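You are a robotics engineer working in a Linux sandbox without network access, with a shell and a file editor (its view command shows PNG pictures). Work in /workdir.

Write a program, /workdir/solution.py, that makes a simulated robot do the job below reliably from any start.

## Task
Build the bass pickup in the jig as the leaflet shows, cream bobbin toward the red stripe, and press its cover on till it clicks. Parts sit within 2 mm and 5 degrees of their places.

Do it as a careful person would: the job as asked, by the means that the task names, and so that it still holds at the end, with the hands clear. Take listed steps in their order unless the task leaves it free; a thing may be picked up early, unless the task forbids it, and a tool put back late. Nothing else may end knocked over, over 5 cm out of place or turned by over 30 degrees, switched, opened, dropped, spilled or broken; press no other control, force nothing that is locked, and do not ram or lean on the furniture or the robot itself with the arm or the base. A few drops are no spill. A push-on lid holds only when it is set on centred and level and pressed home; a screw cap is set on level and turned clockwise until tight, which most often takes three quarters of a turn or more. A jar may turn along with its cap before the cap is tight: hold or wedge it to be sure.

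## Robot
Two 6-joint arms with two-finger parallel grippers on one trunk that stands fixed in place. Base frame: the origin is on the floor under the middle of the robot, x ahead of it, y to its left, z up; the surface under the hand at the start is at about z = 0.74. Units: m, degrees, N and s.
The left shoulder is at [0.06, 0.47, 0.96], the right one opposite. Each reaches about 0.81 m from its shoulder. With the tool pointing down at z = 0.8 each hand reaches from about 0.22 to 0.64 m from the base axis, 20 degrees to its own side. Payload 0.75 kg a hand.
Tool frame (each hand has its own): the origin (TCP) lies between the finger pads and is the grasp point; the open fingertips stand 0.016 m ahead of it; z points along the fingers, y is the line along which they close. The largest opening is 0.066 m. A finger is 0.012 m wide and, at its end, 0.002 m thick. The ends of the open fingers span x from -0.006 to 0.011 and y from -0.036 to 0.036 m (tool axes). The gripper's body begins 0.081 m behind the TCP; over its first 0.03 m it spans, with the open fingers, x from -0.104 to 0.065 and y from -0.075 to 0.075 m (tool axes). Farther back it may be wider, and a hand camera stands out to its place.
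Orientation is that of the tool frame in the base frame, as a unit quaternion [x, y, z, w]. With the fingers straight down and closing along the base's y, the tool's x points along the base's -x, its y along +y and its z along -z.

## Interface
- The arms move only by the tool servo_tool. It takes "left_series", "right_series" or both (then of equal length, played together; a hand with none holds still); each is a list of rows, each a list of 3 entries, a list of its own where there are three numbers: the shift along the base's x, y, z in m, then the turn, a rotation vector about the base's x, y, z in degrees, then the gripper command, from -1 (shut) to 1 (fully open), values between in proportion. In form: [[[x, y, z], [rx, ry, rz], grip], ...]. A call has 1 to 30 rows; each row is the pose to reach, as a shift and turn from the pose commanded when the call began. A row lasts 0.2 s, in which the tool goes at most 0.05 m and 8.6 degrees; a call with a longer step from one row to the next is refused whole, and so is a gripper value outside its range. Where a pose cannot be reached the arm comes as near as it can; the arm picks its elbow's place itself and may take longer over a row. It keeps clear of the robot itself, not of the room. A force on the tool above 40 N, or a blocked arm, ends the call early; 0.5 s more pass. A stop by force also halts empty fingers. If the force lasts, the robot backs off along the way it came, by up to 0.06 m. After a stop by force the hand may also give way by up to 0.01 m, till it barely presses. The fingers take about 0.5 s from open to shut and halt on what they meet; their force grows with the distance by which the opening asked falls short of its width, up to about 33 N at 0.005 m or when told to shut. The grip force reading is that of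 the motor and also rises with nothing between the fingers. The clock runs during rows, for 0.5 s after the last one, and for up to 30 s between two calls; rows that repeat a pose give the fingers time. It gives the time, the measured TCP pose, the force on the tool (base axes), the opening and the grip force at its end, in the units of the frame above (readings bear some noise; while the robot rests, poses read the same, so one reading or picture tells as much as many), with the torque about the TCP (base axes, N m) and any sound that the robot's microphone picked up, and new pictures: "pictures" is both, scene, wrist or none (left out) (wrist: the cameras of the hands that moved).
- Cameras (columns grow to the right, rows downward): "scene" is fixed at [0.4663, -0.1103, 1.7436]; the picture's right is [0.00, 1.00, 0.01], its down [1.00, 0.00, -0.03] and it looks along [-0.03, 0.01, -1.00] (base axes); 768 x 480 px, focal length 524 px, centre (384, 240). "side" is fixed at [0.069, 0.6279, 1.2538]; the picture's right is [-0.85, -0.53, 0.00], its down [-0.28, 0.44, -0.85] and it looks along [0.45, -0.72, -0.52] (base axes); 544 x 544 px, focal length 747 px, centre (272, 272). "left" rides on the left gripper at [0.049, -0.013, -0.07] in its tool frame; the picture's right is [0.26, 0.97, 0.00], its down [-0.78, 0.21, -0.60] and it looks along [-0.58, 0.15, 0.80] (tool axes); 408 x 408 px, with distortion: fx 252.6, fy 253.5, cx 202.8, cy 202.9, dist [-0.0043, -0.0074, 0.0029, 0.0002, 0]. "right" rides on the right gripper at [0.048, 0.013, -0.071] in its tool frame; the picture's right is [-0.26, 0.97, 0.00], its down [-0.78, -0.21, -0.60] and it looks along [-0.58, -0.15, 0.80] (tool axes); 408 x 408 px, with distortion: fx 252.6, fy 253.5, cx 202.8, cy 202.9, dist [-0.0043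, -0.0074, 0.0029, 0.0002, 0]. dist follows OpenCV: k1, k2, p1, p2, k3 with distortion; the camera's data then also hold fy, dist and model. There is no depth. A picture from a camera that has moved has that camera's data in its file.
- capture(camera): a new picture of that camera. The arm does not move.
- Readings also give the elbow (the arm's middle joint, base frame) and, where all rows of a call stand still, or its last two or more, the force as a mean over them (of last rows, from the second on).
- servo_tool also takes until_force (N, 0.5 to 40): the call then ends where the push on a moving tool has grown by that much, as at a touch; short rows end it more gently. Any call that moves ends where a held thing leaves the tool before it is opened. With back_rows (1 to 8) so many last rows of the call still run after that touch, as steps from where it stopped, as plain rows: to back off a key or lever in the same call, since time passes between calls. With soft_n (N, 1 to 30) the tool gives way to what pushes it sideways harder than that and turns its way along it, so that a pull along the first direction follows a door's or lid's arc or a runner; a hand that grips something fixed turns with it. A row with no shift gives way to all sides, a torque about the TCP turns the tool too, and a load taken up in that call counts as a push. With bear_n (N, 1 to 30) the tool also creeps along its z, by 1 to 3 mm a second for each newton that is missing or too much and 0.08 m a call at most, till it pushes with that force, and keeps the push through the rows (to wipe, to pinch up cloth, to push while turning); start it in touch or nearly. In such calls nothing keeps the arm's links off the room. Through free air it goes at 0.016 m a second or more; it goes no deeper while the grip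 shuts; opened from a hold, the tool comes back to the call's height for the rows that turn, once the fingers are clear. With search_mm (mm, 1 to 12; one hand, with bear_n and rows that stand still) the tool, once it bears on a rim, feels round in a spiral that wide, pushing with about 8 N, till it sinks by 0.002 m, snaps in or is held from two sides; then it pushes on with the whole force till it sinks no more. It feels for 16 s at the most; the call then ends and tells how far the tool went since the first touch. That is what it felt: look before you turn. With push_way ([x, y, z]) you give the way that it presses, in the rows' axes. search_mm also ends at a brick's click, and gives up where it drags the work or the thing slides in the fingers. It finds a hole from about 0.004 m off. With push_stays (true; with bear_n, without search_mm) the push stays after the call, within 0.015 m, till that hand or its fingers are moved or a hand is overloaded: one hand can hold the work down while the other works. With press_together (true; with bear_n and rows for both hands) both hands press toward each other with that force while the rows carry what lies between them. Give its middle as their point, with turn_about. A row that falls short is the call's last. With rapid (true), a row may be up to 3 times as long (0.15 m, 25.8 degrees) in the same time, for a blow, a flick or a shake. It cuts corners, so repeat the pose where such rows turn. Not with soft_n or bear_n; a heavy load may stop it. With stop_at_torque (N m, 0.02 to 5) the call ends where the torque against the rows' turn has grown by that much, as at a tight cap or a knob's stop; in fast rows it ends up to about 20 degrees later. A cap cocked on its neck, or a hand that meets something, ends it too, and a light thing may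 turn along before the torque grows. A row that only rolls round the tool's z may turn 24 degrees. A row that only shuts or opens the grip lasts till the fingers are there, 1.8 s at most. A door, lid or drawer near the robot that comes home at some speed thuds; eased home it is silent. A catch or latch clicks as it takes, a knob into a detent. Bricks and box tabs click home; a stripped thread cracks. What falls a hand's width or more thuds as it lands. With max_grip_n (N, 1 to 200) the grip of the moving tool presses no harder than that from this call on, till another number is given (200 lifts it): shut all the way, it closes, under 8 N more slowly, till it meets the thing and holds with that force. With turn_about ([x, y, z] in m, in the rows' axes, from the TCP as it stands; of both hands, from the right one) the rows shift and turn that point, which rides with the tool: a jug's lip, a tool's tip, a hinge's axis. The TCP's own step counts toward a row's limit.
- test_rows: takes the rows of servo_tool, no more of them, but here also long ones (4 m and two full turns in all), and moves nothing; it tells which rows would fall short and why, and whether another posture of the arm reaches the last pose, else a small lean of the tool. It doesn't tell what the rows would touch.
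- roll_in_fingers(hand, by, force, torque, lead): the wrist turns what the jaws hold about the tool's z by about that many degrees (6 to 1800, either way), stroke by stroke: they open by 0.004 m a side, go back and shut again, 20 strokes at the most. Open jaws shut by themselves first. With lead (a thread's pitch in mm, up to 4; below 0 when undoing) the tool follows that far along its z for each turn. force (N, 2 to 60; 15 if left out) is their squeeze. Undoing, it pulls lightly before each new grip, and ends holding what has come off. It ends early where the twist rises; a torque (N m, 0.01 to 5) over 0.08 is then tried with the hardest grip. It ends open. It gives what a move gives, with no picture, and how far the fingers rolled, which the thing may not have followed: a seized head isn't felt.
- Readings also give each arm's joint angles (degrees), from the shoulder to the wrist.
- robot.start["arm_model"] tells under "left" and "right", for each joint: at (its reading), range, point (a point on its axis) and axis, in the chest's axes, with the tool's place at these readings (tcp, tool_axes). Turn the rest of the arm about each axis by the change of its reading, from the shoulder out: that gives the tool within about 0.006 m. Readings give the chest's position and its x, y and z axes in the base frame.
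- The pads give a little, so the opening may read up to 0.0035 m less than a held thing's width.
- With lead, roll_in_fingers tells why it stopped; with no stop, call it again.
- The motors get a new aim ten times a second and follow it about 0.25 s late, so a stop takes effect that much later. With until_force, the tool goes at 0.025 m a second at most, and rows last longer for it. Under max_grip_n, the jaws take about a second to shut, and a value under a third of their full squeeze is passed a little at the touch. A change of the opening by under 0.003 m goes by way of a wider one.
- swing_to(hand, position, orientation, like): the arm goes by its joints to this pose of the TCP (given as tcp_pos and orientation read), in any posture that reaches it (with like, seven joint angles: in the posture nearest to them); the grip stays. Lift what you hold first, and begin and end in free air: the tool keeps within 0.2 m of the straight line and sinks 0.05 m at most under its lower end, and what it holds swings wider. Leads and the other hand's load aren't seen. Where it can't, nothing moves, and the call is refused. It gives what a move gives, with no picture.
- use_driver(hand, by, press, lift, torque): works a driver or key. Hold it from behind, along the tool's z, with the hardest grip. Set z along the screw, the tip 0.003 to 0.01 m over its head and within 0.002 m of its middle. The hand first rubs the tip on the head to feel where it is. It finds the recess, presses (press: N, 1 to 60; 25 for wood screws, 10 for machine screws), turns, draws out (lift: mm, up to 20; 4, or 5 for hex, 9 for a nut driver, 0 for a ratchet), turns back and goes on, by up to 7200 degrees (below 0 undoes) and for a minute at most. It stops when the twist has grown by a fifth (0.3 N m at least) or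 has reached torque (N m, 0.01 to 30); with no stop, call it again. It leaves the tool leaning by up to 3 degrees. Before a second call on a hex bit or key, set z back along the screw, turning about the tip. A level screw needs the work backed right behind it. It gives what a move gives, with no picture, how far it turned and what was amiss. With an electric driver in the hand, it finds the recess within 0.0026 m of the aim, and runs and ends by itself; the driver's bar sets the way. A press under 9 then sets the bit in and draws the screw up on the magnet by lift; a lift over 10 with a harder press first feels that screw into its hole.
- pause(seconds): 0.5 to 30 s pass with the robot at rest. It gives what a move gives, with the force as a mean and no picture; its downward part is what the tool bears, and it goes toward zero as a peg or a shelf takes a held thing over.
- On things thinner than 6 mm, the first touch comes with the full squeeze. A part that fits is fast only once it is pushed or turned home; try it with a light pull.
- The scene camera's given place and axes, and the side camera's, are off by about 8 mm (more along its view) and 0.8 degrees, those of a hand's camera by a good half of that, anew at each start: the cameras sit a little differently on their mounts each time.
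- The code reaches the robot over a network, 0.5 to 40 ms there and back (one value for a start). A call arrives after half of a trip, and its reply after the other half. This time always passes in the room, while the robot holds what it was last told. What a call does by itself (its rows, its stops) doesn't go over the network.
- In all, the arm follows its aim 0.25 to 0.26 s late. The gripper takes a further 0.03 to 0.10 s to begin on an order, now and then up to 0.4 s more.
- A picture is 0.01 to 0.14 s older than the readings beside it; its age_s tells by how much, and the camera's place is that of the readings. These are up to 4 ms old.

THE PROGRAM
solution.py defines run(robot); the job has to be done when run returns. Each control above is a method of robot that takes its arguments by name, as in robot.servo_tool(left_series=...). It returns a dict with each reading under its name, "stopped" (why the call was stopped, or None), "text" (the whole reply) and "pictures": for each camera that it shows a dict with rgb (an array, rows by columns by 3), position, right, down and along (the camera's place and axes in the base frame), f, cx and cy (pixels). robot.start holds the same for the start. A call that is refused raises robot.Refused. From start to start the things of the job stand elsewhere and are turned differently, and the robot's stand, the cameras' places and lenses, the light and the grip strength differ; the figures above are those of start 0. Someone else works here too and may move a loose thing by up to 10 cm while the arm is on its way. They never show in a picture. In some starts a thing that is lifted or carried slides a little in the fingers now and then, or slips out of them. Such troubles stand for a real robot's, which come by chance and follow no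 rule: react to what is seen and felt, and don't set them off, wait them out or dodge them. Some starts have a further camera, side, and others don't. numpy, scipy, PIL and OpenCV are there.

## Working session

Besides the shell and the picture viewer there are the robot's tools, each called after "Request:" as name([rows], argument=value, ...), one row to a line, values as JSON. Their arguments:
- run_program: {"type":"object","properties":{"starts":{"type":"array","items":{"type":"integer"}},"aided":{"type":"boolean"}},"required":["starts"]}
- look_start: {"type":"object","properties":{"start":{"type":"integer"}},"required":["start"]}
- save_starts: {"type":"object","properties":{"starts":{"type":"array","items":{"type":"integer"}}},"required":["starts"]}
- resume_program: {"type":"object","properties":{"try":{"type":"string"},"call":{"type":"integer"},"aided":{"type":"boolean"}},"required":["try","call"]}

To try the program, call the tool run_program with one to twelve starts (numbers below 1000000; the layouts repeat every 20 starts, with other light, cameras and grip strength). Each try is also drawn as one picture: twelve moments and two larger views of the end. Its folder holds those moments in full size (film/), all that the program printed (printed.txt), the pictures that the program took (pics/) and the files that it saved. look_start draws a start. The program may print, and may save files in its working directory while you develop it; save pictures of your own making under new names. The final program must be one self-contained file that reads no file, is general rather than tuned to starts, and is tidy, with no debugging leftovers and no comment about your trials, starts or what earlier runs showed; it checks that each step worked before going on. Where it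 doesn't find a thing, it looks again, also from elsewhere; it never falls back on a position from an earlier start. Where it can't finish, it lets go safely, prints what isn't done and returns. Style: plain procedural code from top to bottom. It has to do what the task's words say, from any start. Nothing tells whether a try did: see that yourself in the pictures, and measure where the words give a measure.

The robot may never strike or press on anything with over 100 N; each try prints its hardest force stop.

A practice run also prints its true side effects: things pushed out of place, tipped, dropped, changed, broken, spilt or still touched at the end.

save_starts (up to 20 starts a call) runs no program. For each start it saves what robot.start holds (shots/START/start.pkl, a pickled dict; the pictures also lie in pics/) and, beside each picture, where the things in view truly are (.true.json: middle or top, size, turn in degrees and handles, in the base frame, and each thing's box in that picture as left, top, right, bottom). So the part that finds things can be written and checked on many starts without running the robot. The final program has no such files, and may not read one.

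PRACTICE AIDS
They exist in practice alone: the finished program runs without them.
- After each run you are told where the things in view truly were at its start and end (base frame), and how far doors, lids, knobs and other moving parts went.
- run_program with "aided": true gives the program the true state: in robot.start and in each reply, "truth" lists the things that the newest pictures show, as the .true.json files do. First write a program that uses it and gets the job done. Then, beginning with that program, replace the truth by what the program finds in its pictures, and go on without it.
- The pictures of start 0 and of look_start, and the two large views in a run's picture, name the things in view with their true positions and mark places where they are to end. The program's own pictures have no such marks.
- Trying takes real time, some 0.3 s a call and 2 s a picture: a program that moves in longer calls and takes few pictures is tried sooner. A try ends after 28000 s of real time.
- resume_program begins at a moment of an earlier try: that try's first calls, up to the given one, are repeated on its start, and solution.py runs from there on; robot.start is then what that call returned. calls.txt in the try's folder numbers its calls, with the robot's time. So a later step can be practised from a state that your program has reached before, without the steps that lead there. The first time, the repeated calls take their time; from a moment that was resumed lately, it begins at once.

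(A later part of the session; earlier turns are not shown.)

```bash
cd /workdir && wc -l src/*.py && cat src/h_plan.py
```

```text
   71 src/a_geom.py
   40 src/b_arm.py
  181 src/c_shapes.py
  141 src/d_vision.py
  152 src/e_survey.py
  282 src/f_motion.py
  241 src/g_look.py
  165 src/h_plan.py
  315 src/i_handle.py
  168 src/j_main.py
 1756 total
# ---------------------------------------------------------------- choosing grasps

BODY = np.array([(x, y, z) for x in np.linspace(-108, 70, 10) for y in np.linspace(-78, 78, 9) for z in (-76, -130)]
                + [(x, y, z) for x, z in ((68, -55), (82, -75)) for y in (-38, -19, 0, 19, 38)] + [(0, 0, -HAND)])
FINGER = np.array([(3.5 + across * (5 + 0.28 * back) - 0.08 * back, y, 15.9 - back) for across in (-1, -0.5, 0, 0.5, 1)
                   for back in (0, 3, 6, 10, 15, 20, 27, 35, 45, 60) for y in (0.1 * back, 2 + 0.43 * back)])
LEEWAY = 9.0
LOOK_HEIGHT = 40.0


def finger_points(opening):
    return np.vstack([(FINGER + (0, opening / 2, 0)) * (1, side, 1) for side in (1, -1)])


def leaflet_room(tool, points):
    """The least distance of points on a tool from the leaflet, and from the wall that it leans on."""
    x, y, z = apply(inv(cell.leaflet) @ tool, points).T
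    return np.minimum(np.maximum(0.58 * z - 0.81 * x, abs(y) - LEAFLET_WIDTH / 2 - 5), 185 - x).min()


def room(tool, opening, thing):
    """The least distance from the hand to all that it must not touch."""
    fingers, body = apply(tool, finger_points(opening)), apply(tool, BODY) - (0, 0, 3)
    beside = np.maximum(body[:, 2] - TABLE - 70, np.minimum(body[:, 1] - cell.sides[0], cell.sides[1] + 120 - body[:, 1]) + 30)
    least = min(leaflet_room(np.eye(4), np.vstack([fingers, body])) - 2, body[:, 2].min() - TABLE, beside.min())
    if fingers[:, 2].min() < TABLE - 2.5:
        return 0.0
    points = np.vstack([fingers, body[body[:, 2] < TABLE + 60]])
    for other in cell.things:
        if other is not thing and other.state in ("loose", "fixed") and norm(gap(other.pose, tool)[:2]) < 300:
            for x, y, length, width, height in other.shape.solids:
                local = apply(inv(other.pose), points) - (x, y, 0)
                least = min(least, np.maximum(np.max(abs(local[:, :2]) - (length / 2, width / 2), 1),
                                              local[:, 2] - height + 3).min())
    return least


def make_grasp(thing, turn, lean, cost=0.0, along=0.0, roll=0.0):
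    """A way to hold a thing: the tool's pose in its frame, the span between the fingers and how wide they open.

    Lean lifts the camera over the thing. Roll is about its length, and needs an approach from farther back.
    """
    _, width, top = thing.shape.size
    height = (top / 2 + 0.5 if roll else thing.shape.grip_height) + 5 * abs(np.sin(np.radians(lean)))
    pose = spin(2, turn) @ shift(along, 0, height) @ spin(0, roll) @ spin(1, lean) @ DOWN @ shift(*-TIP)
    return SimpleNamespace(pose=pose, span=width, opening=width + LEEWAY, cost=cost, passing=False,
                           depth=top / 2 + 7 if roll else top - thing.shape.grip_height)


def varied(grasp, cost, **changes):
    return SimpleNamespace(**{**vars(grasp), "cost": grasp.cost + cost, **changes})


def passing(grasp, span, offset=shift()):
    """A grasp that only serves to take a thing to a resting place."""
    return varied(grasp, 5, pose=offset @ grasp.pose, span=span, opening=span + LEEWAY, passing=True)


def grasps_of(thing):
    """All the ways to hold a thing. After trouble, chance has a say, and the fingers may go into tighter gaps."""
    length = thing.shape.size[0]
    if thing.shape.round:
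        grasps = [make_grasp(thing, turn, lean, abs(lean - 10) / 15 + abs(along), along)
                  for turn in range(0, 360, 15) for lean in (-15, 0, 10, 20, 27, 33, 38) for along in (0, -2.8, 2.8)]
    elif is_lying(thing):
        grasps = [make_grasp(thing, turn, lean, max(lean / 30, -lean / 9) + abs(along) / 8, along) for turn in (0, 180)
                  for lean in (-42, -20, 0, 15, 27, 38) for along in ((0,) if "pole" in thing.kind else (0, -20, 20))]
    else:
        best = {"base plate": 0, "spacer": 3, "ferrite bar": 3, "cover": 7}.get(thing.kind, 12)
        grasps = [make_grasp(thing, turn, lean, abs(lean - best) / (6 + best) + abs(along) / 8 + abs(roll) / 2, along, roll)
                  for turn in (0, 180) for lean in (-20, -10, 0, 3, 7, 12, 18, 24, 29, 34) for along in (0, -10, 10, -20, 20)
                  for roll in ((0, -10, 10, -19, 19) if "bobbin" in thing.kind else (0,))]
    if thing.kind == "cover":
        grasps += [passing(grasp, 4.4, shift(y=y)) for grasp in grasps for y in (-22, 22)]
    if thing.shape is LYING["spacer"]:
        slanted = [make_grasp(thing, turn, 0, roll=roll) for turn in (0, 180) for roll in (-43, 43)]
        grasps += [varied(grasp, 0, pose=grasp.pose @ shift(z=3.5), span=5.2) for grasp in slanted]
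    if is_lying(thing) and "pole" in thing.kind:
        grasps += [passing(make_grasp(thing, turn, lean, abs(along), along), length)
                   for turn in (90, 270) for lean in (-25, 0, 20, 35) for along in (0, -2.5, 2.5, -4.5, 4.5)]
    if not thing.shape.round:
        grasps += [passing(make_grasp(thing, turn, lean, 10 * abs(share), share * length), thing.shape.size[1])
                   for turn in (0, 180) for lean in (-20, 0, 20, 34) for share in (-0.33, 0.33, -0.44, 0.44)]
    if cell.troubles:
        grasps += [varied(grasp, 6, opening=grasp.span + 3) for grasp in grasps]
    return [varied(grasp, cell.chance.uniform(0, 1.5 * max(cell.troubles - 1, 0))) for grasp in grasps]


def grasp_cost(arm, thing, pose, grasp):
    tool = pose @ grasp.pose
    cost = strain(arm.hand, tool)
    if cost < np.inf:
        clear = min(room(tool, grasp.opening, thing), leaflet_room(shift(z=LOOK_HEIGHT) @ tool, finger_points(WIDE)) - 4)
        cost = max(cost, strain(arm.hand, raised(tool))) + 6 / clear if clear > 1 else np.inf
    return cost


def rack_places():
    """Places across the rack's rails, where a slanted finger can reach under a strip."""
    return [rack.pose @ flat(x, 0, RAIL_TOP, 90) for rack in things_of("rack") for x in range(-75, 76, 25)]


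def either_way(thing, pose):
    return [pose @ spin(2, turn) for turn in range(0, 360, 15 if thing.shape.round else 180)]


def pickups(thing, pose):
    """The ways to pick a thing up at a pose, the cheapest first, each as (cost, arm, grasp)."""
    ways = [(grasp.cost + grasp_cost(arm, thing, pose, grasp), arm, grasp)
            for grasp in grasps_of(thing) for arm in cell.arms.values()]
    return sorted((way for way in ways if way[0] < np.inf), key=lambda way: way[0])


def best_carry(thing, ways, ends):
    """The cheapest of these pickups that can take a thing to one of the ends: (cost, arm, grasp, end)."""
    best = (np.inf, None, None, None)
    for cost, arm, grasp in ways:
        for end in ends if cost < best[0] else []:
            if cost + strain(arm.hand, end @ grasp.pose) < best[0]:
                best = min(best, (cost + grasp_cost(arm, thing, end, grasp), arm, grasp, end), key=lambda way: way[0])
    return best


def free_room(thing, spots, yaw):
    """How much free table there would be around a thing at each of these spots."""
    length, width, _ = thing.shape.size
    rim = np.array([(x, y, 0) for x in np.linspace(-length / 2, length / 2, 9) for y in (-width / 2, 0, width / 2)])
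    points = spots[:, None] + apply(spin(2, yaw), rim)[:, :2]
    margins = [points[..., 0] - cell.front - 25, points[..., 1] - cell.sides[0] - 10, cell.sides[1] - 10 - points[..., 1],
               outside(points, cell.leaflet, 100, 0, 200, LEAFLET_WIDTH)]
    margins += [outside(points, other.pose, 0, 0, *other.shape.size[:2]) for other in cell.things if other is not thing]
    return np.min(margins, (0, 2))


def resting_places(thing, count):
    """Unlike free places on the table, first those that are roomy and that both arms reach."""
    spots = MAP[30:130:5, ::5][cell.ground[30:130:5, ::5]]
    farthest = np.max([norm(spots - shoulder(hand)[:2], axis=1) for hand in SIDE], 0)
    places = [(40 / min(clear, 45) + np.clip(far - 560, 0, 150) / 25, *spot, yaw)
              for yaw in ((0,) if thing.shape.round else range(0, 180, 30))
              for spot, far, clear in zip(spots, farthest, free_room(thing, spots, yaw)) if clear > 8]
    chosen = []
    for _, *place in sorted(places):
        if len(chosen) < count and all(norm(np.subtract(place, other)) > 25 for other in chosen):
            chosen.append(place)
    return [flat(x, y, TABLE, yaw) for x, y, yaw in chosen]


def plan_carry(thing, ends):
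    """The next carry toward one of the ends, straight there or to a resting place: (arm, grasp, where to, whether final)."""
    ways = pickups(thing, thing.pose)
    best = (*best_carry(thing, [way for way in ways if not way[2].passing], ends), True)
    places = rack_places() if thing.shape is LYING["spacer"] else resting_places(thing, 40)
    for i, place in enumerate(places if ways and best[0] > max(12, ways[0][0] + 6) else []):
        if i < 5 or best[0] == np.inf:
            cost, *way = best_carry(thing, ways, either_way(thing, place))
            if cost + 5 < best[0]:
                cost += 5 + best_carry(thing, [way for way in pickups(thing, place) if not way[2].passing], ends)[0]
                best = min(best, (cost, *way, False), key=lambda way: way[0])
    if best[0] == np.inf:
        raise Lost(f"no hand can get at the {thing.kind}")
    dbg_print("plan", thing.kind, round(best[0], 1), best[1].hand, to_six(best[2].pose @ DOWN).round(), to_six(best[3]).round(), best[4])  #DBG
    return best[1:]
```

```bash
cd /workdir && cat src/i_handle.py
```

```text
# ---------------------------------------------------------------- measuring from close by

RESTING = (3, 3, 0.3, 0.15, 0.15, 3)


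def levelled(pose, height):
    return flat(*pose[:2, 3], height, yaw_of(pose))


def fit_rings(view, guess, offsets):
    """Fits the face and the chamfer of a pole's top, either of which may show."""
    matches = [fit(view, POLE_RINGS, guess @ shift(x, y), (1, 1, 0.1, 0.01, 0.01, 0.01), (2, 1.5, 1.5)) for x, y in offsets]
    return max(matches, key=lambda match: np.trace(inv(match.spread[:2, :2])))


def locate(view, thing):
    """Measures a loose thing near where it's thought to be. It can't be farther away than what it lies on."""
    shape = thing.shape
    if shape.round:
        best = fit(view, shape, sweep(view, shape, inv(view.pose) @ thing.pose, 10), (4, 4, 0.1, 0.01, 0.01, 0.01), (6, 6))
        best.pose = fit_rings(view, best.pose, [(x, y) for x in (-0.6, 0, 0.6) for y in (-0.6, 0, 0.6)]).pose
        best.share += 0.15
    else:
        best = seek_part(view, thing, shape)
        if best.share < 0.75 and not is_lying(thing) and shape is not SHAPES_IN_JIG[thing.kind]:
            best = max(best, seek_part(view, thing, SHAPES_IN_JIG[thing.kind]), key=lambda match: match.share)
    dbg_fit("locate " + thing.kind, view, [(shape, best.pose)], best, to_six(inv(thing.pose) @ view.pose @ best.pose))  #DBG
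    if best.share < 0.48:
        cell.misses.append((shape, thing.pose[:3, 3]))
        raise Lost(f"the {thing.kind} isn't where it was")
    thing.pose = view.pose @ best.pose
    sunk = TABLE + np.median(heights_at(underside(thing, thing.pose), supports())) - thing.pose[2, 3]
    if sunk > 3:
        sight = view.pose[:3, 3] - thing.pose[:3, 3]
        thing.pose = shift(*sight / sight[2] * sunk) @ thing.pose


def seek_part(view, thing, shape):
    """The best fit of a loose part near its last pose: resting on what is known, else on the rack or tilted freely."""
    matches = []

    def consider(pose, handicap, *options):
        matches.append(fit(view, shape, inv(view.pose) @ pose, *options))
        matches[-1].share -= handicap

    def swept(pose):
        return view.pose @ sweep(view, shape, inv(view.pose) @ pose, 12, np.linspace(-6, 6, 5))

    consider(swept(levelled(thing.pose, TABLE + RAIL_TOP)), 0.02, RESTING)
    for i, (x, y) in enumerate(((0, 0), (0, 0), (8, 0), (-8, 0), (0, 8), (0, -8))):
        pose = swept(resting(thing, thing.pose @ shift(x, y)) if i else thing.pose)
        consider(pose, 0.12, (4, 4, 4, 8 if shape.size[1] > 20 else 0.2, 8, 4), (10, 8, 5, 3, 2.5))
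        consider(resting(thing, pose), 0, RESTING)
        if matches[-1].share > 0.75:
            break
    return max(matches if thing.kind in ("spacer", "ferrite bar", "base plate") else matches[1:], key=lambda match: match.share)


def showing_part(view, thing, covers, frame):
    """The edges of a thing that the other things don't cover, in some frame."""
    rest = behind(view, [apply(inv(view.pose), hull_of(other)) for other in covers], 1)
    edges, M = SHAPES_IN_JIG[thing.kind].edges, inv(frame) @ thing.pose
    edges = edges[in_sight(rest, pixels(view, apply(inv(view.pose) @ thing.pose, edges[:, :3])))]
    return np.c_[apply(M, edges[:, :3]), edges[:, 3:6] @ M[:3, :3].T, edges[:, 6:]]


def track(view, *covers):
    """Sets the jig, and then each part in it, to where this view shows them."""
    stack = things_of("jig") + cell.built
    layers = [(thing, stack[i + 1:] + list(covers)) for i, thing in enumerate(stack) if not thing.shape.round]
    jig = stack[0].pose
    whole = make_shape((0, 0, 0), [showing_part(view, thing, above, jig) for thing, above in layers], [])
    guess = inv(view.pose) @ levelled(jig, TABLE)
    match = max((fit(view, whole, start, RESTING, (4, 3, 2, 2)) for start in (guess, sweep(view, whole, guess, 3))), key=merit)
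    dbg_fit("track", view, [(whole, match.pose)], match, to_six(inv(guess) @ match.pose))  #DBG
    if match.found < 15 or match.share < 0.4:
        return
    for thing in stack:
        thing.pose = view.pose @ match.pose @ inv(jig) @ thing.pose
    for thing, above in layers[1:]:
        own = make_shape((0, 0, 0), [showing_part(view, thing, above, thing.pose)], [])
        if len(own.edges) > 30:
            match = fit(view, own, inv(view.pose) @ thing.pose, (0.15, 0.15, 0.01, 0.01, 0.01, 0.15), (2.5, 2))
            dbg_print("   own", thing.kind, match.found, match.seen, to_six(inv(thing.pose) @ view.pose @ match.pose)[[0, 1, 5]])  #DBG
            thing.pose = view.pose @ match.pose


def measure_hold(view):
    """Measures how a thing sits in the fingers just after the pick. A rolled grasp may have squared it to the pads."""
    arm, shape = view.arm, view.arm.held.shape
    guess = inv(arm.mount) @ arm.hold
    if shape.round:
        between_pads = inv(arm.hold)[:2, 0]
        match = fit_rings(view, guess, np.outer(np.linspace(-1.5, 1.5, 7), between_pads / norm(between_pads)))
    else:
        middle = shift(z=shape.size[2] / 2)
        squared = guess @ middle @ spin(0, np.degrees(np.arctan(arm.hold[1, 2] / arm.hold[1, 1]))) @ inv(middle)
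        doubt = (1, 0.7, 1, 3, 3, 1) if shape.size[1] > 20 else (0.3, 0.5, 0.1, 0.1, 0.05, 1)
        match = max((fit(view, shape, start, doubt, (8, 5, 3, 2.5, 2)) for start in (guess, squared)), key=merit)
        if match.share < 0.7:
            match = max(match, fit(view, SHAPES_IN_JIG[arm.held.kind], guess, doubt), key=lambda match: match.share)
    dbg_fit("fresh " + arm.held.kind, view, [(shape, match.pose)], match, to_six(inv(guess) @ match.pose))  #DBG
    arm.hold = arm.mount @ match.pose


def measure_slide(view):
    """Measures how far the held thing has slid or pivoted in the fingers' plane since it was last measured.

    A narrow strip shows its depth only faintly, and only one end, so small slides of it aren't believed.
    """
    arm, thing = view.arm, view.arm.held
    guess, shape = inv(arm.mount) @ arm.hold, POLE_RINGS if thing.shape.round else SHAPES_IN_JIG[thing.kind]
    narrow = shape.size[1] < 20 and not thing.shape.round
    if thing.shape.round:
        doubt, reaches = (0.3, 0.3, 3, 0.01, 0.01, 0.01), (2, 1.5, 1.5)
        starts = [(x, y, z, 0, 0, 0) for x in (0, -0.7, 0.7) for y in (0, -0.7, 0.7) for z in (0, -4, -8)]
    else:
        doubt, reaches = (0.05, 0.02, 2, 0.1, 3, 0.02) if narrow else (2, 0.3, 2, 1, 3, 0.3), (5, 3, 2.5, 2)
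        starts = [(0, 0, z, 0, pitch, 0) for z, pitch in ((0, 0), (-5, 0), (0, 5), (0, -5))]
        starts += [(x, 0, 0, 0, 0, 0) for x in (3, -3) if not narrow]
    match = max((fit(view, shape, guess, doubt, reaches, start) for start in starts),
                key=lambda match: match.merit - 0.006 * norm(match.off))
    dbg_print("   slide", match.off)  #DBG
    if narrow and match.off[2] > -2.3:
        match = fit(view, shape, guess, (0.05, 0.5, 0.05, *doubt[3:]), reaches[1:], match.off * (1, 1, 0, 1, 1, 1))
    dbg_fit("hold " + thing.kind, view, [(shape, match.pose)], match, match.off)  #DBG
    arm.hold = arm.mount @ match.pose
    thing.pose = arm.tool @ arm.hold


def overlook(arm, point, leans, turns):
    """A view with the open fingertips at a point, by the first of these turns and leans that the hand can take."""
    arm.opening, yaw = WIDE, yaw_of(arm.tool @ spin(2, 90)) - 90
    tools = [flat(*point, yaw + turn) @ spin(1, lean) @ DOWN @ shift(*-TIP) for turn in turns for lean in leans]
    tools = [tool for tool in tools if strain(arm.hand, tool) < np.inf and room(tool, WIDE, None) > 5]
    glide(arm, tools[:1] or [arm.tool], 15)
    return hand_view(arm)


def inspect(arm, thing, base, place, turns=(0,)):
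    """Measures a part that should be in its place on a base.

    Gives how far off its corners are, sideways and upward; both are infinite if it doesn't show there.
    """
    leans = (0, 8, 15, 38) if thing.shape.round else (24, 30, 17, 36, 10, 0)
    view = overlook(arm, apply(base.pose @ place, (0, 0, thing.shape.size[2] + 25)), leans, turns)
    thing.pose = base.pose @ place
    track(view, thing)
    guess, shape = inv(view.pose) @ base.pose @ place, SHAPES_IN_JIG[thing.kind]
    if shape.round:
        match = fit(view, shape, guess, (0.4, 0.4, 2, 0.01, 0.01, 0.01), (5, 3, 2))
    else:
        doubt = (2, 2, 2, 1.5 if shape.size[1] > 20 else 0.1, 1.5, 2)
        match = max((fit(view, shape, start, doubt) for start in (
            guess, sweep(view, shape, guess @ shift(z=3), 6, np.linspace(-6, 6, 7)))), key=merit)
    dbg_fit("seated " + thing.kind, view, [(shape, match.pose)], match, to_six(inv(guess) @ match.pose))  #DBG
    if match.share < 0.4:
        return np.inf, np.inf
    thing.pose = view.pose @ match.pose
    corners = box_corners(0, 0, *shape.size)
    off = apply(inv(guess) @ match.pose, corners) - corners
    return norm(off[:, :2], axis=1).max(), off[:, 2].max()


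# ---------------------------------------------------------------- picking and placing

SQUEEZE = 25.0


def holds(arm):
    return -1.9 < arm.width + 1 - arm.span < 1 + 0.17 * arm.span


def check_grip(arm):
    if not holds(arm):
        raise Lost(f"the {arm.held.kind} isn't between the fingers")


def pick(arm, thing, grasp):
    arm.opening = WIDE
    travel(arm, shift(z=LOOK_HEIGHT) @ thing.pose @ grasp.pose)
    locate(hand_view(arm), thing)
    goal, arm.opening = thing.pose @ grasp.pose, grasp.opening
    glide(arm, [drawn_back(goal, grasp.depth + 7)], 10)
    settle(arm, drawn_back(goal, grasp.depth), (grasp.opening - grasp.span) / 6, (-1, 8))
    glide(arm, [drawn_back(goal, 4)], 4)
    if thing.kind == "base plate":
        lower(arm, shift(z=-1.5) @ goal, 0.4)
        ease_off(arm)
    else:
        settle(arm, goal, 0.5 if thing.shape.round else 0.8, (-1.3, 1.0) if thing.shape.grip_height > 1 else (-0.3, 1.8))
    if height_over(arm, goal) > 4.5:
        cell.misses.append((thing.shape, thing.pose[:3, 3]))
        raise Lost(f"something is in the way of the {thing.kind}")
    set_opening(arm, 0, max_grip_n=SQUEEZE)
    arm.held, arm.hold, arm.span, thing.state = thing, inv(arm.tool) @ thing.pose, grasp.span, "held"
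    dbg_print("gripped", arm.width, cell.reply[arm.hand + "_grasp_force"], to_six(grasp.pose @ arm.hold))  #DBG
    arm.hold[1, 3] = inv(grasp.pose)[1, 3]
    if not holds(arm):
        felt = min(shapes_of(thing.kind), key=lambda shape: abs(arm.width + 1 - shape.size[1]) - (shape is thing.shape))
        thing.shape, thing.sure = (felt, True) if arm.width > 1.5 else (thing.shape, False)
        let_go(arm)
        raise Trouble(f"the fingers didn't close on the {thing.kind} as they should")
    glide(arm, [shift(z=15) @ arm.tool], 5)
    if not is_lying(thing):
        view = hand_view(arm)
        check_grip(arm)
        measure_hold(view)


def let_go(arm):
    thing = arm.held
    thing.pose, thing.state, arm.held = arm.tool @ arm.hold, "loose", None
    ease_off(arm)
    set_opening(arm, max(arm.span, arm.width) + LEEWAY)
    glide(arm, [drawn_back(arm.tool, 25)], 5)


def set_down(arm, place):
    goal = place @ inv(arm.hold)
    travel(arm, shift(z=25) @ goal)
    check_grip(arm)
    glide(arm, [shift(z=6) @ goal], 6)
    lower(arm, shift(z=-2) @ goal, 0.1)
    let_go(arm)


def aim(arm, base, place):
    """Looks at the held thing and the jig together. Gives the tool pose that puts it into its place on a base."""
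    view = hand_view(arm)
    check_grip(arm)
    measure_slide(view)
    track(view, arm.held)
    return base.pose @ place @ inv(arm.hold)


def insert(arm, base, place, rim, floor):
    """Lowers the held thing into its place on a base, trying again if it catches.

    It meets the rim of its place that far up. The fingers can go down to the floor, a height over the base.
    The wrist swings the second bobbin a little outward till it's past the top of the first.
    A pole tilts in the fingers when it catches, so it isn't rubbed in, and is given up sooner.
    """
    thing, crowded = arm.held, arm.held.kind == "cream bobbin"
    travel(arm, shift(z=rim + 22) @ base.pose @ place @ inv(arm.hold))
    goal = aim(arm, base, place)
    swing = -0.75 * np.sign(base.pose[:3, 1] @ goal[:3, 1]) * crowded
    outward = shift(z=-HAND) @ spin(0, swing) @ shift(z=HAND)
    glide(arm, [shift(z=rim + 8 + 2 * crowded) @ goal @ outward], 6)
    for peck, along in enumerate((0, 0) if thing.shape.round else (0, 0, 1.5, -1.5)):
        settle(arm, shift(z=rim) @ goal @ outward, 1.0, (1, 3.6) if crowded else (2, 6))
        goal = aim(arm, base, shift(along) @ place)
        spare = max(floor - apply(inv(base.pose) @ goal, finger_points(arm.width))[:, 2].min(), 0.5)
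        settle(arm, shift(z=rim) @ goal, 0.35 if thing.shape.size[1] < 20 else 0.45, (1 - 0.4 * crowded, 4),
               thing.shape.size[0] / 2, 25)
        left = lower(arm, shift(z=spare) @ goal, 0.3)
        if 1.2 < left < rim + 3 - spare and not thing.shape.round:
            dbg_print("wiggle", round(left, 1), tip_error(arm, goal))  #DBG
            wiggle(arm, base.pose)
            left = lower(arm, shift(z=spare) @ goal, 0.45)
        dbg_print("peck", round(rim, 1), round(spare, 1), round(left, 1), tip_error(arm, goal))  #DBG
        if (left < min(1.2 * (peck + 1), 3.6) and norm(tip_error(arm, goal)[:2]) < 2.8) or cell.clicked:
            return
        glide(arm, [shift(z=max(rim + 3 - spare - left, 4)) @ arm.tool], 4)
    raise Trouble(f"the {thing.kind} doesn't go into its place")


def press(thing, opening, bear, way=None):
    """Bears down on a thing with both fingertips, this far apart, and drags it if a way is given. Gives the arm that did."""
    top = thing.pose @ shift(z=thing.shape.solids[0][4] - thing.shape.grip_height)
    stances = [(0, 0), (180, 0)] + [(turn, along) for turn in (90, 270) for along in (0, -5, 5) if way is not None]
    ways = [(strain(hand, goal) + abs(lean) / 3 + abs(along), arm, goal) for hand, arm in cell.arms.items()
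            for turn, along in stances for lean in (0, 5, -5, 10, -10, 20, -20, 30)
            for goal in [top @ make_grasp(thing, turn, lean, along=along).pose] if room(goal, opening, thing) > 1.5]
    cost, arm, goal = min(ways, key=lambda way: way[0], default=(np.inf, None, None))
    if cost == np.inf:
        raise Lost(f"no hand can press on the {thing.kind}")
    arm.opening = opening
    travel(arm, shift(z=12) @ goal)
    settle(arm, goal, 0.6, (1.5, 6))
    lower(arm, shift(z=-20) @ goal, bear)
    dbg_print("pressed", height_over(arm, goal))  #DBG
    for share in [] if way is None else np.linspace(0.1, 1, 10):
        steer(arm, shift(*share * way, height_over(arm, goal)) @ goal, bear)
    ease_off(arm)
    glide(arm, [shift(z=25) @ arm.tool], 5)
    return arm


def drag_clear(thing):
    """Drags a thing that no grasp can get at toward where there is more room."""
    ways = np.array([25 * spin(2, turn)[:2, 0] for turn in range(0, 360, 20)])
    press(thing, 1, 0.3, ways[free_room(thing, thing.pose[:2, 3] + ways, yaw_of(thing.pose)).argmax()])


def supports():
    return [thing for thing in cell.things if thing.state in ("fixed", "built") or thing.kind == "rack"]


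def underside(thing, pose):
    length, width, _ = thing.shape.size
    return apply(pose, np.array([(x * length, y * width, 0) for x in np.linspace(-0.5, 0.5, 35) for y in np.linspace(-0.5, 0.5, 13)]))


def resting(thing, pose):
    """The pose in which a thing would rest at this place, on whatever is under it."""
    for _ in range(2):
        points = underside(thing, pose)
        plane = np.c_[points[:, :2] - pose[:2, 3], np.ones(len(points))]
        a, b, z = linprog((0, 0, 1), -plane, -heights_at(points, supports(), -0.8), bounds=[(-0.7, 0.7)] * 2 + [(0, None)]).x
        tilt = np.degrees(np.arctan(np.hypot(a, b))) * np.array([b, -a]) / (np.hypot(a, b) + 1e-9)
        pose = moved(levelled(pose, TABLE + z), (0, 0, 0, *tilt, 0))
    return pose
```

```bash
cd /workdir && cat src/j_main.py src/g_look.py
```

```text
# ---------------------------------------------------------------- the job

# Each step: the part, what it goes on, its place there, the height of that place's rim, how low the fingers may go.
# The jig's red stripe lies toward +y.
STEPS = [
    ("base plate", "jig", shift(z=JIG_TOP), 4, JIG_TOP),
    ("ferrite bar", "base plate", shift(z=1.8), 6, 1.8),
    ("spacer", "base plate", shift(0, -18.3, 1.8), 6, 1.8),
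    ("spacer", "base plate", shift(0, 18.3, 1.8), 6, 1.8),
    ("black bobbin", "base plate", shift(0, -11.2, 8.3), 7.2, 8.3),
    ("cream bobbin", "base plate", shift(0, 11.2, 8.3), 7.2, 20.8),
    *[("silver pole", "black bobbin", shift(POLE_PITCH * i, 0, -6.5), 19, 17.5) for i in range(-2, 3)],
    *[("gold pole", "cream bobbin", shift(POLE_PITCH * i, 0, -6.5), 19, 17.5) for i in range(-2, 3)],
    ("cover", "base plate", shift(z=1.8), 18.5, 16),
]


def free_hands():
    """Puts what a hand still holds on a free place, or else lets go of it. Tells whether all went to a known place."""
    known = True
    for arm in cell.arms.values():
        if arm.held and arm.width > 1.5:
            arm.span = arm.width + 1
            places = [end for place in resting_places(arm.held, 30) for end in either_way(arm.held, place)]
            place = best_carry(arm.held, [(0, arm, SimpleNamespace(pose=inv(arm.hold), opening=arm.span + LEEWAY))], places)[3]
            if place is not None:
                set_down(arm, place)
        if arm.held:
            let_go(arm)
            known = False
        elif tip_of(arm.tool)[2] < TABLE + 60:
            glide(arm, [raised(arm.tool, TABLE + 65)], 8)
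    return known


def choose(kind, base):
    """The loose thing of a kind to take next: a sure one that a hand can get at, and near the base.

    A doubtful one gets a closer look first.
    """
    while True:
        loose = sorted((thing for thing in things_of(kind) if thing.state == "loose"),
                       key=lambda thing: norm(gap(thing.pose, base.pose)[:2]) if thing.sure else 2000 - thing.score)
        thing = next((thing for thing in loose if not thing.sure or pickups(thing, thing.pose)), None)
        if thing is None:
            if loose and cell.troubles > 1:
                cell.misses.append((loose[0].shape, loose[0].pose[:3, 3]))
                drag_clear(loose[0])
            raise Lost(f"no hand can get at the {kind}" if loose else f"no loose {kind} is in sight")
        if thing.sure:
            return thing
        look_closer(thing)


def stood_up(thing):
    """Poses at free places from which a lying thing, when let go, settles upright."""
    length, width, height = thing.shape.size
    if "pole" in thing.kind:
        return [place @ flat(0, 0, length / 2, yaw) @ spin(1, pitch) @ shift(z=-height / 2)
                for place in resting_places(thing, 4) for yaw in range(0, 360, 15) for pitch in (80, -80)]
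    tipped = shift(0, -height / 2, 2) @ spin(0, -np.degrees(np.arctan(width / height)) - 13) @ shift(y=-width / 2)
    return [end @ tipped for place in resting_places(thing, 40) for end in either_way(thing, place)]


def fetch(kind, base, place):
    """Picks up a loose thing so that it can go into its place, passing it by the table if need be: (arm, its place)."""
    thing = choose(kind, base)
    for _ in range(5):
        dbg_mark(kind)  #DBG
        upright = not is_lying(thing)
        arm, grasp, end, final = plan_carry(thing, either_way(thing, base.pose @ place) if upright else stood_up(thing))
        pick(arm, thing, grasp)
        if final and upright:
            return arm, inv(base.pose) @ end
        set_down(arm, end)
        if final:
            thing.shape, thing.pose = SHAPES[kind], levelled(thing.pose @ shift(z=0.75 * thing.shape.size[2]), TABLE)
    raise Trouble(f"the {kind} can't be brought to the jig")


def sits_right(thing, aside, above):
    return cell.clicked if thing.kind == "cover" else aside < 2 and above < (2.3 if thing.shape.size[1] > 20 else 3.3)


def try_step(kind, base_kind, place, rim, floor):
    """Puts one part in and makes sure that it sits right, in doubt by a second look from another side."""
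    base = things_of(base_kind)[0]
    arm, end = fetch(kind, base, place)
    thing, cell.clicked = arm.held, False
    insert(arm, base, end, rim, floor)
    let_go(arm)
    aside, above = inspect(arm, thing, base, place)
    dbg_print("result", aside, above, cell.clicked)  #DBG
    if "bobbin" in kind and aside < 2 and above > 1.8:
        arm = press(thing, 14, 0.8)
        aside, above = inspect(arm, thing, base, place)
    for bear in (1.5, 2.5, 3.2):
        if kind == "cover" and aside < 3 and not cell.clicked:
            arm = press(thing, 42, bear)
            aside, above = inspect(arm, thing, base, place)
    if not sits_right(thing, aside, above):
        aside, above = inspect(arm, thing, base, place, (35, -35, 15, -15))
        dbg_print("result", aside, above, cell.clicked)  #DBG
    if aside == np.inf and not sits_right(thing, aside, above):
        raise Lost(f"the {kind} doesn't show in its place")
    if not sits_right(thing, aside, above):
        raise Trouble(f"the {kind} doesn't sit right")
    thing.pose, thing.state = base.pose @ place @ levelled(inv(base.pose @ place) @ thing.pose, 0), "built"
    cell.built.append(thing)


def do_step(step):
    """Tries a step till it's done. After trouble, frees the hands and, if need be, looks for the part anew."""
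    kind, lost = step[0], False
    for cell.troubles in range(12):
        try:
            if not free_hands() or lost:
                survey([overviews()], ("rack", kind), anywhere=True)
            return try_step(*step)
        except Trouble as trouble:
            print(f"Trying again: {trouble}.")
            dbg_print("TROUBLE", trouble)  #DBG
            lost = isinstance(trouble, Lost) or cell.troubles % 3 == 2
    raise Trouble(f"the {kind} couldn't be put in")


def get_bearings():
    """Calibrates the arms and finds the things, looking again if that fails."""
    for cell.troubles in range(3):
        try:
            cell.things = []
            views = calibrate()
            spot_surroundings(views)
            return survey([views], COUNTS)
        except Trouble as trouble:
            print(f"Looking again: {trouble}.")
            dbg_print("TROUBLE", trouble)  #DBG
    raise Trouble("the work place couldn't be made out")


def withdraw():
    """Empties the hands and takes them clear of the work."""
    for _ in range(3):
        try:
            free_hands()
            for arm in cell.arms.values():
                park(arm)
            return
        except Trouble as trouble:
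            print(f"While withdrawing: {trouble}.")


def run(robot):
    vars(cell).update(robot=robot, arms={hand: make_arm(hand) for hand in ("left", "right")},
                      things=[], built=[], misses=[], troubles=0, clicked=False, chance=np.random.default_rng(0),
                      ground=MAP[..., 0] < 640, sides=(-450, 300), leaflet=flat(650, 0, TABLE))
    note_reply(robot.start)
    for arm in cell.arms.values():
        lose_step(arm)
    try:
        get_bearings()
        for step in STEPS:
            if dbg_skip(step): continue  #DBG
            do_step(step)
        print("The pickup is built, and its cover has clicked on.")
    except Trouble as trouble:
        print(f"Giving up: {trouble}. Not done:", ", ".join(step[0] for step in STEPS[len(cell.built):]))
    withdraw()
# ---------------------------------------------------------------- looking and calibrating

COUNTS = {"jig": 1, "holder": 1, "cover": 1, "rack": 1, "base plate": 1, "cream bobbin": 1, "spacer": 2,
          "ferrite bar": 1, "black bobbin": 1, "silver pole": 5, "gold pole": 5}
OVERVIEW_POSTURES = ((40, 25, 85, -40, 80, -90), (20, 35, 65, 10, 110, -5), (0, 35, 70, 25, 105, 20),
                     (30, 40, 55, 35, 100, 40), (20, 40, 55, 40, 75, 75), (25, 10, 105, 40, 55, 85))


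def things_of(kind):
    return [thing for thing in cell.things if thing.kind == kind]


def shapes_of(kind):
    return [shapes[kind] for shapes in (SHAPES, LYING) if kind in shapes]


def is_lying(thing):
    return thing.shape is not SHAPES[thing.kind]


def hull_of(thing):
    return apply(thing.pose, box_corners(0, 0, *thing.shape.size))


def heights_at(points, things, margin=0.0):
    """The height over the table of the tallest of these things within a margin of each point."""
    heights = np.zeros(points.shape[:-1])
    for thing in things:
        for *outline, height in thing.shape.solids:
            near = outside(points[..., :2], thing.pose, *outline) < margin
            heights[near] = np.maximum(heights[near], thing.pose[2, 3] + height - TABLE)
    return heights


def posed(view):
    """The view from where the calibration puts it, with the fingers masked."""
    arm = view.arm
    view.pose, view.hidden = true_pose(arm, view.joints) @ arm.mount, 0 * view.hidden
    return behind(view, [apply(inv(arm.mount), hull) for hull in finger_hulls(view.width)])


def hand_view(arm):
    """A picture by the hand's camera, taken once the arm is at rest."""
    note_reply(cell.robot.pause(seconds=0.5))
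    view = make_view(cell.robot.capture(camera=arm.hand)["pictures"][arm.hand])
    dbg_count()  #DBG
    view.arm, view.joints, view.width = arm, arm.joints, arm.width
    return posed(view)


def strain(hand, tool):
    """How awkward a tool pose is for an arm; infinite where it can't be reached, or meets the robot's chest."""
    if tool[2, 2] > -0.6:
        return np.inf
    joints = read_joints(cell.arms[hand], tool)
    if (joints < JOINT_LOW).any() or (joints > JOINT_HIGH).any() or apply(tool, BODY)[:, 0].min() < CHEST_FRONT:
        return np.inf
    return np.maximum((SIDE[hand] * joints[0] - 65, 50 - joints[2], 30 - joints[4]), 0) ** 2 @ (1 / 8, 1 / 150, 1 / 100)


def floors_for(kind, anywhere):
    """A map of the heights at which a thing of this kind may rest, -1 where it can't or where others look like it."""
    floors, small = np.where(cell.ground, 0, -1), SHAPES[kind].round
    for thing in sorted(cell.things, key=lambda thing: hull_of(thing)[:, 2].max()):
        distance = outside(MAP, thing.pose, 0, 0, *thing.shape.size[:2])
        if thing.kind == "rack":
            floors[distance < (3 if small or anywhere else 8)] = 6 if small else RAIL_TOP
        elif anywhere and thing.state != "loose" and not thing.shape.round:
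            floors[distance < 3] = -1 if kind == "rack" else 2 * round((hull_of(thing)[:, 2].max() - TABLE) / 2)
        elif small or not anywhere or thing.kind == "cover":
            floors[distance < (3 if small else 8)] = -1
    if small:
        ridged = things_of("jig") + things_of("rack")
        floors[heights_at(MAP, ridged, 3) > heights_at(MAP, ridged, -5)] = -1
    return floors


def vantages(arm, point, distance):
    """Reachable tool poses from which the hand's camera looks at a point, the steepest first."""
    poses = []
    for lean in (35, 20, 5):
        for yaw in range(-120, 121, 20):
            tool = spin(2, yaw) @ spin(1, lean) @ DOWN
            tool = shift(*point - apply(tool @ arm.mount, (0, -0.2 * distance, distance))) @ tool
            if strain(arm.hand, tool) < 2 and tip_of(tool)[2] > TRAVEL_HEIGHT and leaflet_room(tool, hand_points(arm)) > 25:
                poses.append(tool)
    return poses


def survey(view_sets, kinds, anywhere=False, around=None):
    """Finds anew the loose things of these kinds, or only those around a point.

    The views of a set agree well enough to be blended.
    """
    close = around is not None
    centre, radius = (around[:2], 40) if close else ((0, 0), np.inf)
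    cell.things = [thing for thing in cell.things
                   if thing.state != "loose" or thing.kind not in kinds or norm(thing.pose[:2, 3] - centre) > radius]
    for kind in (kind for kind in kinds if len(things_of(kind)) < COUNTS[kind]):
        floors, spot = floors_for(kind, anywhere), spot_poles if SHAPES[kind].round else spot_parts
        floors[norm(MAP - centre, axis=2) > radius + 8] = -1
        spotted = [thing for views in view_sets for floor in np.unique(floors[floors >= 0])
                   for shape in shapes_of(kind)[:1 + (anywhere or "pole" in kind)]
                   for thing in spot(views, kind, shape, floor, floors == floor)]
        for thing in spotted:
            thing.score -= 0.1 * sum(shape is thing.shape and norm(place - thing.pose[:3, 3]) < 12 for shape, place in cell.misses)
        dbg_spotted(spotted)  #DBG
        for thing in sorted(spotted, key=lambda thing: -thing.score):
            alone = all(outside(thing.pose[:2, 3], other.pose, 0, 0, *other.shape.size[:2]) > (9 if other.state == "loose" else 4)
                        for other in things_of(kind))
            if thing.score > (0.5 if close else 0.35) and alone and len(things_of(kind)) < COUNTS[kind]:
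                thing.sure = close or "pole" not in kind or (thing.shape.round and thing.score > 0.8)
                cell.things.append(thing)
    dbg_survey(view_sets, kinds)  #DBG


def look_closer(thing):
    """Looks at a doubtful thing from three sides, and finds anew what is there."""
    point, eyes, views = thing.pose[:3, 3], [], []
    arm = min(cell.arms.values(), key=lambda arm: norm(point - shoulder(arm.hand)))
    tools, arm.opening = vantages(arm, point, 190) or vantages(arm, point, 280), WIDE
    for _ in tools[:3]:
        travel(arm, max(tools, key=lambda tool: min((norm(gap(tool @ arm.mount, eye)[:3]) for eye in eyes), default=0)))
        views.append(hand_view(arm))
        eyes.append(views[-1].pose)
    survey([views] if views else [], [thing.kind], anywhere=True, around=point)
    if not any(other.shape is thing.shape and norm(other.pose[:3, 3] - point) < 12 for other in cell.things):
        cell.misses.append((thing.shape, point))


def overviews():
    """Views of the whole table by both hands. After trouble they are taken from somewhat other places."""
    views = []
    for arm in sorted(cell.arms.values(), key=lambda arm: arm.parked):
        arm.opening = WIDE
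        for joints in OVERVIEW_POSTURES:
            joints = joints + min(cell.troubles, 1) * cell.chance.uniform(-1, 1, 6) * (4, 0, 0, 4, 4, 15)
            travel(arm, link_frames(arm.hand, mirrored(arm.hand, joints))[-1])
            views.append(hand_view(arm))
    return views


def find_fingers(arm, views):
    """Sets the camera's place on the hand by the open fingers' outline."""
    fingers, mounts = finger_shape(WIDE), []
    for view in views:
        view.hidden[:] = 0
        guesses = [sweep(view, fingers, inv(arm.mount) @ shift(z=z), 12) for z in (-10, -5, 0, 5, 10)]
        match = max((fit(view, fingers, guess, (6, 6, 6, 0.6, 0.6, 0.6), (10, 6, 4, 2.5)) for guess in guesses),
                    key=lambda match: match.found)
        dbg_fit("fingers", view, [(fingers, match.pose)], match)  #DBG
        if match.share > 0.6:
            mounts.append(to_six(inv(match.pose)))
    if not mounts:
        raise Trouble(f"the {arm.hand} hand's camera doesn't show the fingers")
    arm.mount = from_six(np.median(mounts, 0))


def sight_marks(views, marks, radius):
    """Each mark that a view shows well, as (view, mark, its pose in the camera's frame, the root of its weight).

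    The holder also matches fairly when one hole off, and the jig's faint edges tell little from afar.
    """
    sightings = []
    for view in map(posed, views):
        for mark in marks:
            guess = inv(view.pose) @ mark.pose
            distance = norm(guess[:3, 3])
            if in_sight(view, pixels(view, apply(guess, mark.shape.edges[:, :3]))).mean() < 0.6 or distance > 430:
                continue
            guess = sweep(view, mark.shape, guess, radius, np.linspace(-radius, radius, 7) / 6)
            match = max((fit(view, mark.shape, guess @ shift(HOLDER_PITCH * i), (20, 20, 20, 6, 6, 6), (8, 6, 4, 3, 2.5, 2))
                         for i in ((0, -1, 1) if mark.kind == "holder" else (0,))), key=merit)
            dbg_fit("cal", view, [(mark.shape, match.pose)], match)  #DBG
            if match.share > 0.72 and match.found > 75:
                spread = match.spread * (25 if mark.kind == "jig" and distance > 250 else 1)
                spread += np.diag(np.square([0.2, 0.2, 0.2, 0.05, 0.05, 0.05]))
                sightings.append((view, mark, match.pose, np.linalg.cholesky(inv(spread)).T))
    return sightings


def solve_calibration(sightings, marks):
    """Fits both arms' joint offsets, and the marks' places, to all that the hands' cameras saw of the marks."""
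    arms = list(cell.arms.values())
    places = [flat(*mark.pose[:2, 3], TABLE, yaw_of(mark.pose)) for mark in marks]
    doubt = np.r_[[0.7, 0.4, 0.4, 3, 3, 3, 7, 4, 3] * len(arms), [30, 30, 5] * len(marks)]

    def misses(values):
        for arm, own in zip(arms, values[:18].reshape(2, 9)):
            arm.offsets, arm.base = own[:6], own[6:]
        for mark, place, (x, y, yaw) in zip(marks, places, values[18:].reshape(-1, 3)):
            mark.pose = place @ flat(x, y, 0, yaw)
        return np.concatenate([values / doubt] + [
            root @ to_six(inv(true_pose(view.arm, view.joints) @ view.arm.mount @ seen) @ mark.pose)
            for view, mark, seen, root in sightings])

    values = np.zeros(len(doubt))
    for loss in ("soft_l1", "cauchy"):
        values = least_squares(misses, values, loss=loss, f_scale=3.0, x_scale=doubt, ftol=1e-4).x
    misses(values)
    for arm in arms:
        arm.tool = true_pose(arm, arm.joints)


def close_views(arm, marks, views):
    """Views of the marks from postures as unlike as can be."""
    used, taken = [view.joints for view in views if view.arm is arm], []
    for mark in marks * 2:
        poses = vantages(arm, mark.pose[:3, 3], 190) or vantages(arm, mark.pose[:3, 3], 280)
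        if poses:
            travel(arm, max(poses, key=lambda tool: norm((joints_for(arm.hand, tool) - used) * (1, 2, 1, 1, 1.5, 0.4), axis=1).min()))
            used.append(arm.joints)
            taken.append(hand_view(arm))
    return taken


def calibrate():
    """Calibrates both arms on the large things that lie flat on the table. Gives the views that it took."""
    views = overviews()
    for arm in cell.arms.values():
        find_fingers(arm, [view for view in views if view.arm is arm])
    survey([[posed(view)] for view in views], ("jig", "holder", "cover"))
    marks = list(cell.things)
    if not things_of("jig"):
        raise Trouble("the jig isn't in sight")
    solve_calibration(sight_marks(views, marks, 55), marks)
    spot_surroundings([posed(view) for view in views])
    for arm in sorted(cell.arms.values(), key=lambda arm: arm.parked):
        views += close_views(arm, marks, views)
    for radius in (35, 10):
        sightings = sight_marks(views, marks, radius)
        solve_calibration(sightings, marks)
    dbg_cal(sightings, marks)  #DBG
    left, right = ([mark.kind for view, mark, *_ in sightings if view.arm is arm] for arm in cell.arms.values())
    if min(len(left), len(right)) < 3 or not set(left) & set(right):
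        raise Trouble("the arms couldn't be calibrated")
    for mark in things_of("jig") + things_of("holder"):
        mark.state = "fixed"
    return [posed(view) for view in views]
```

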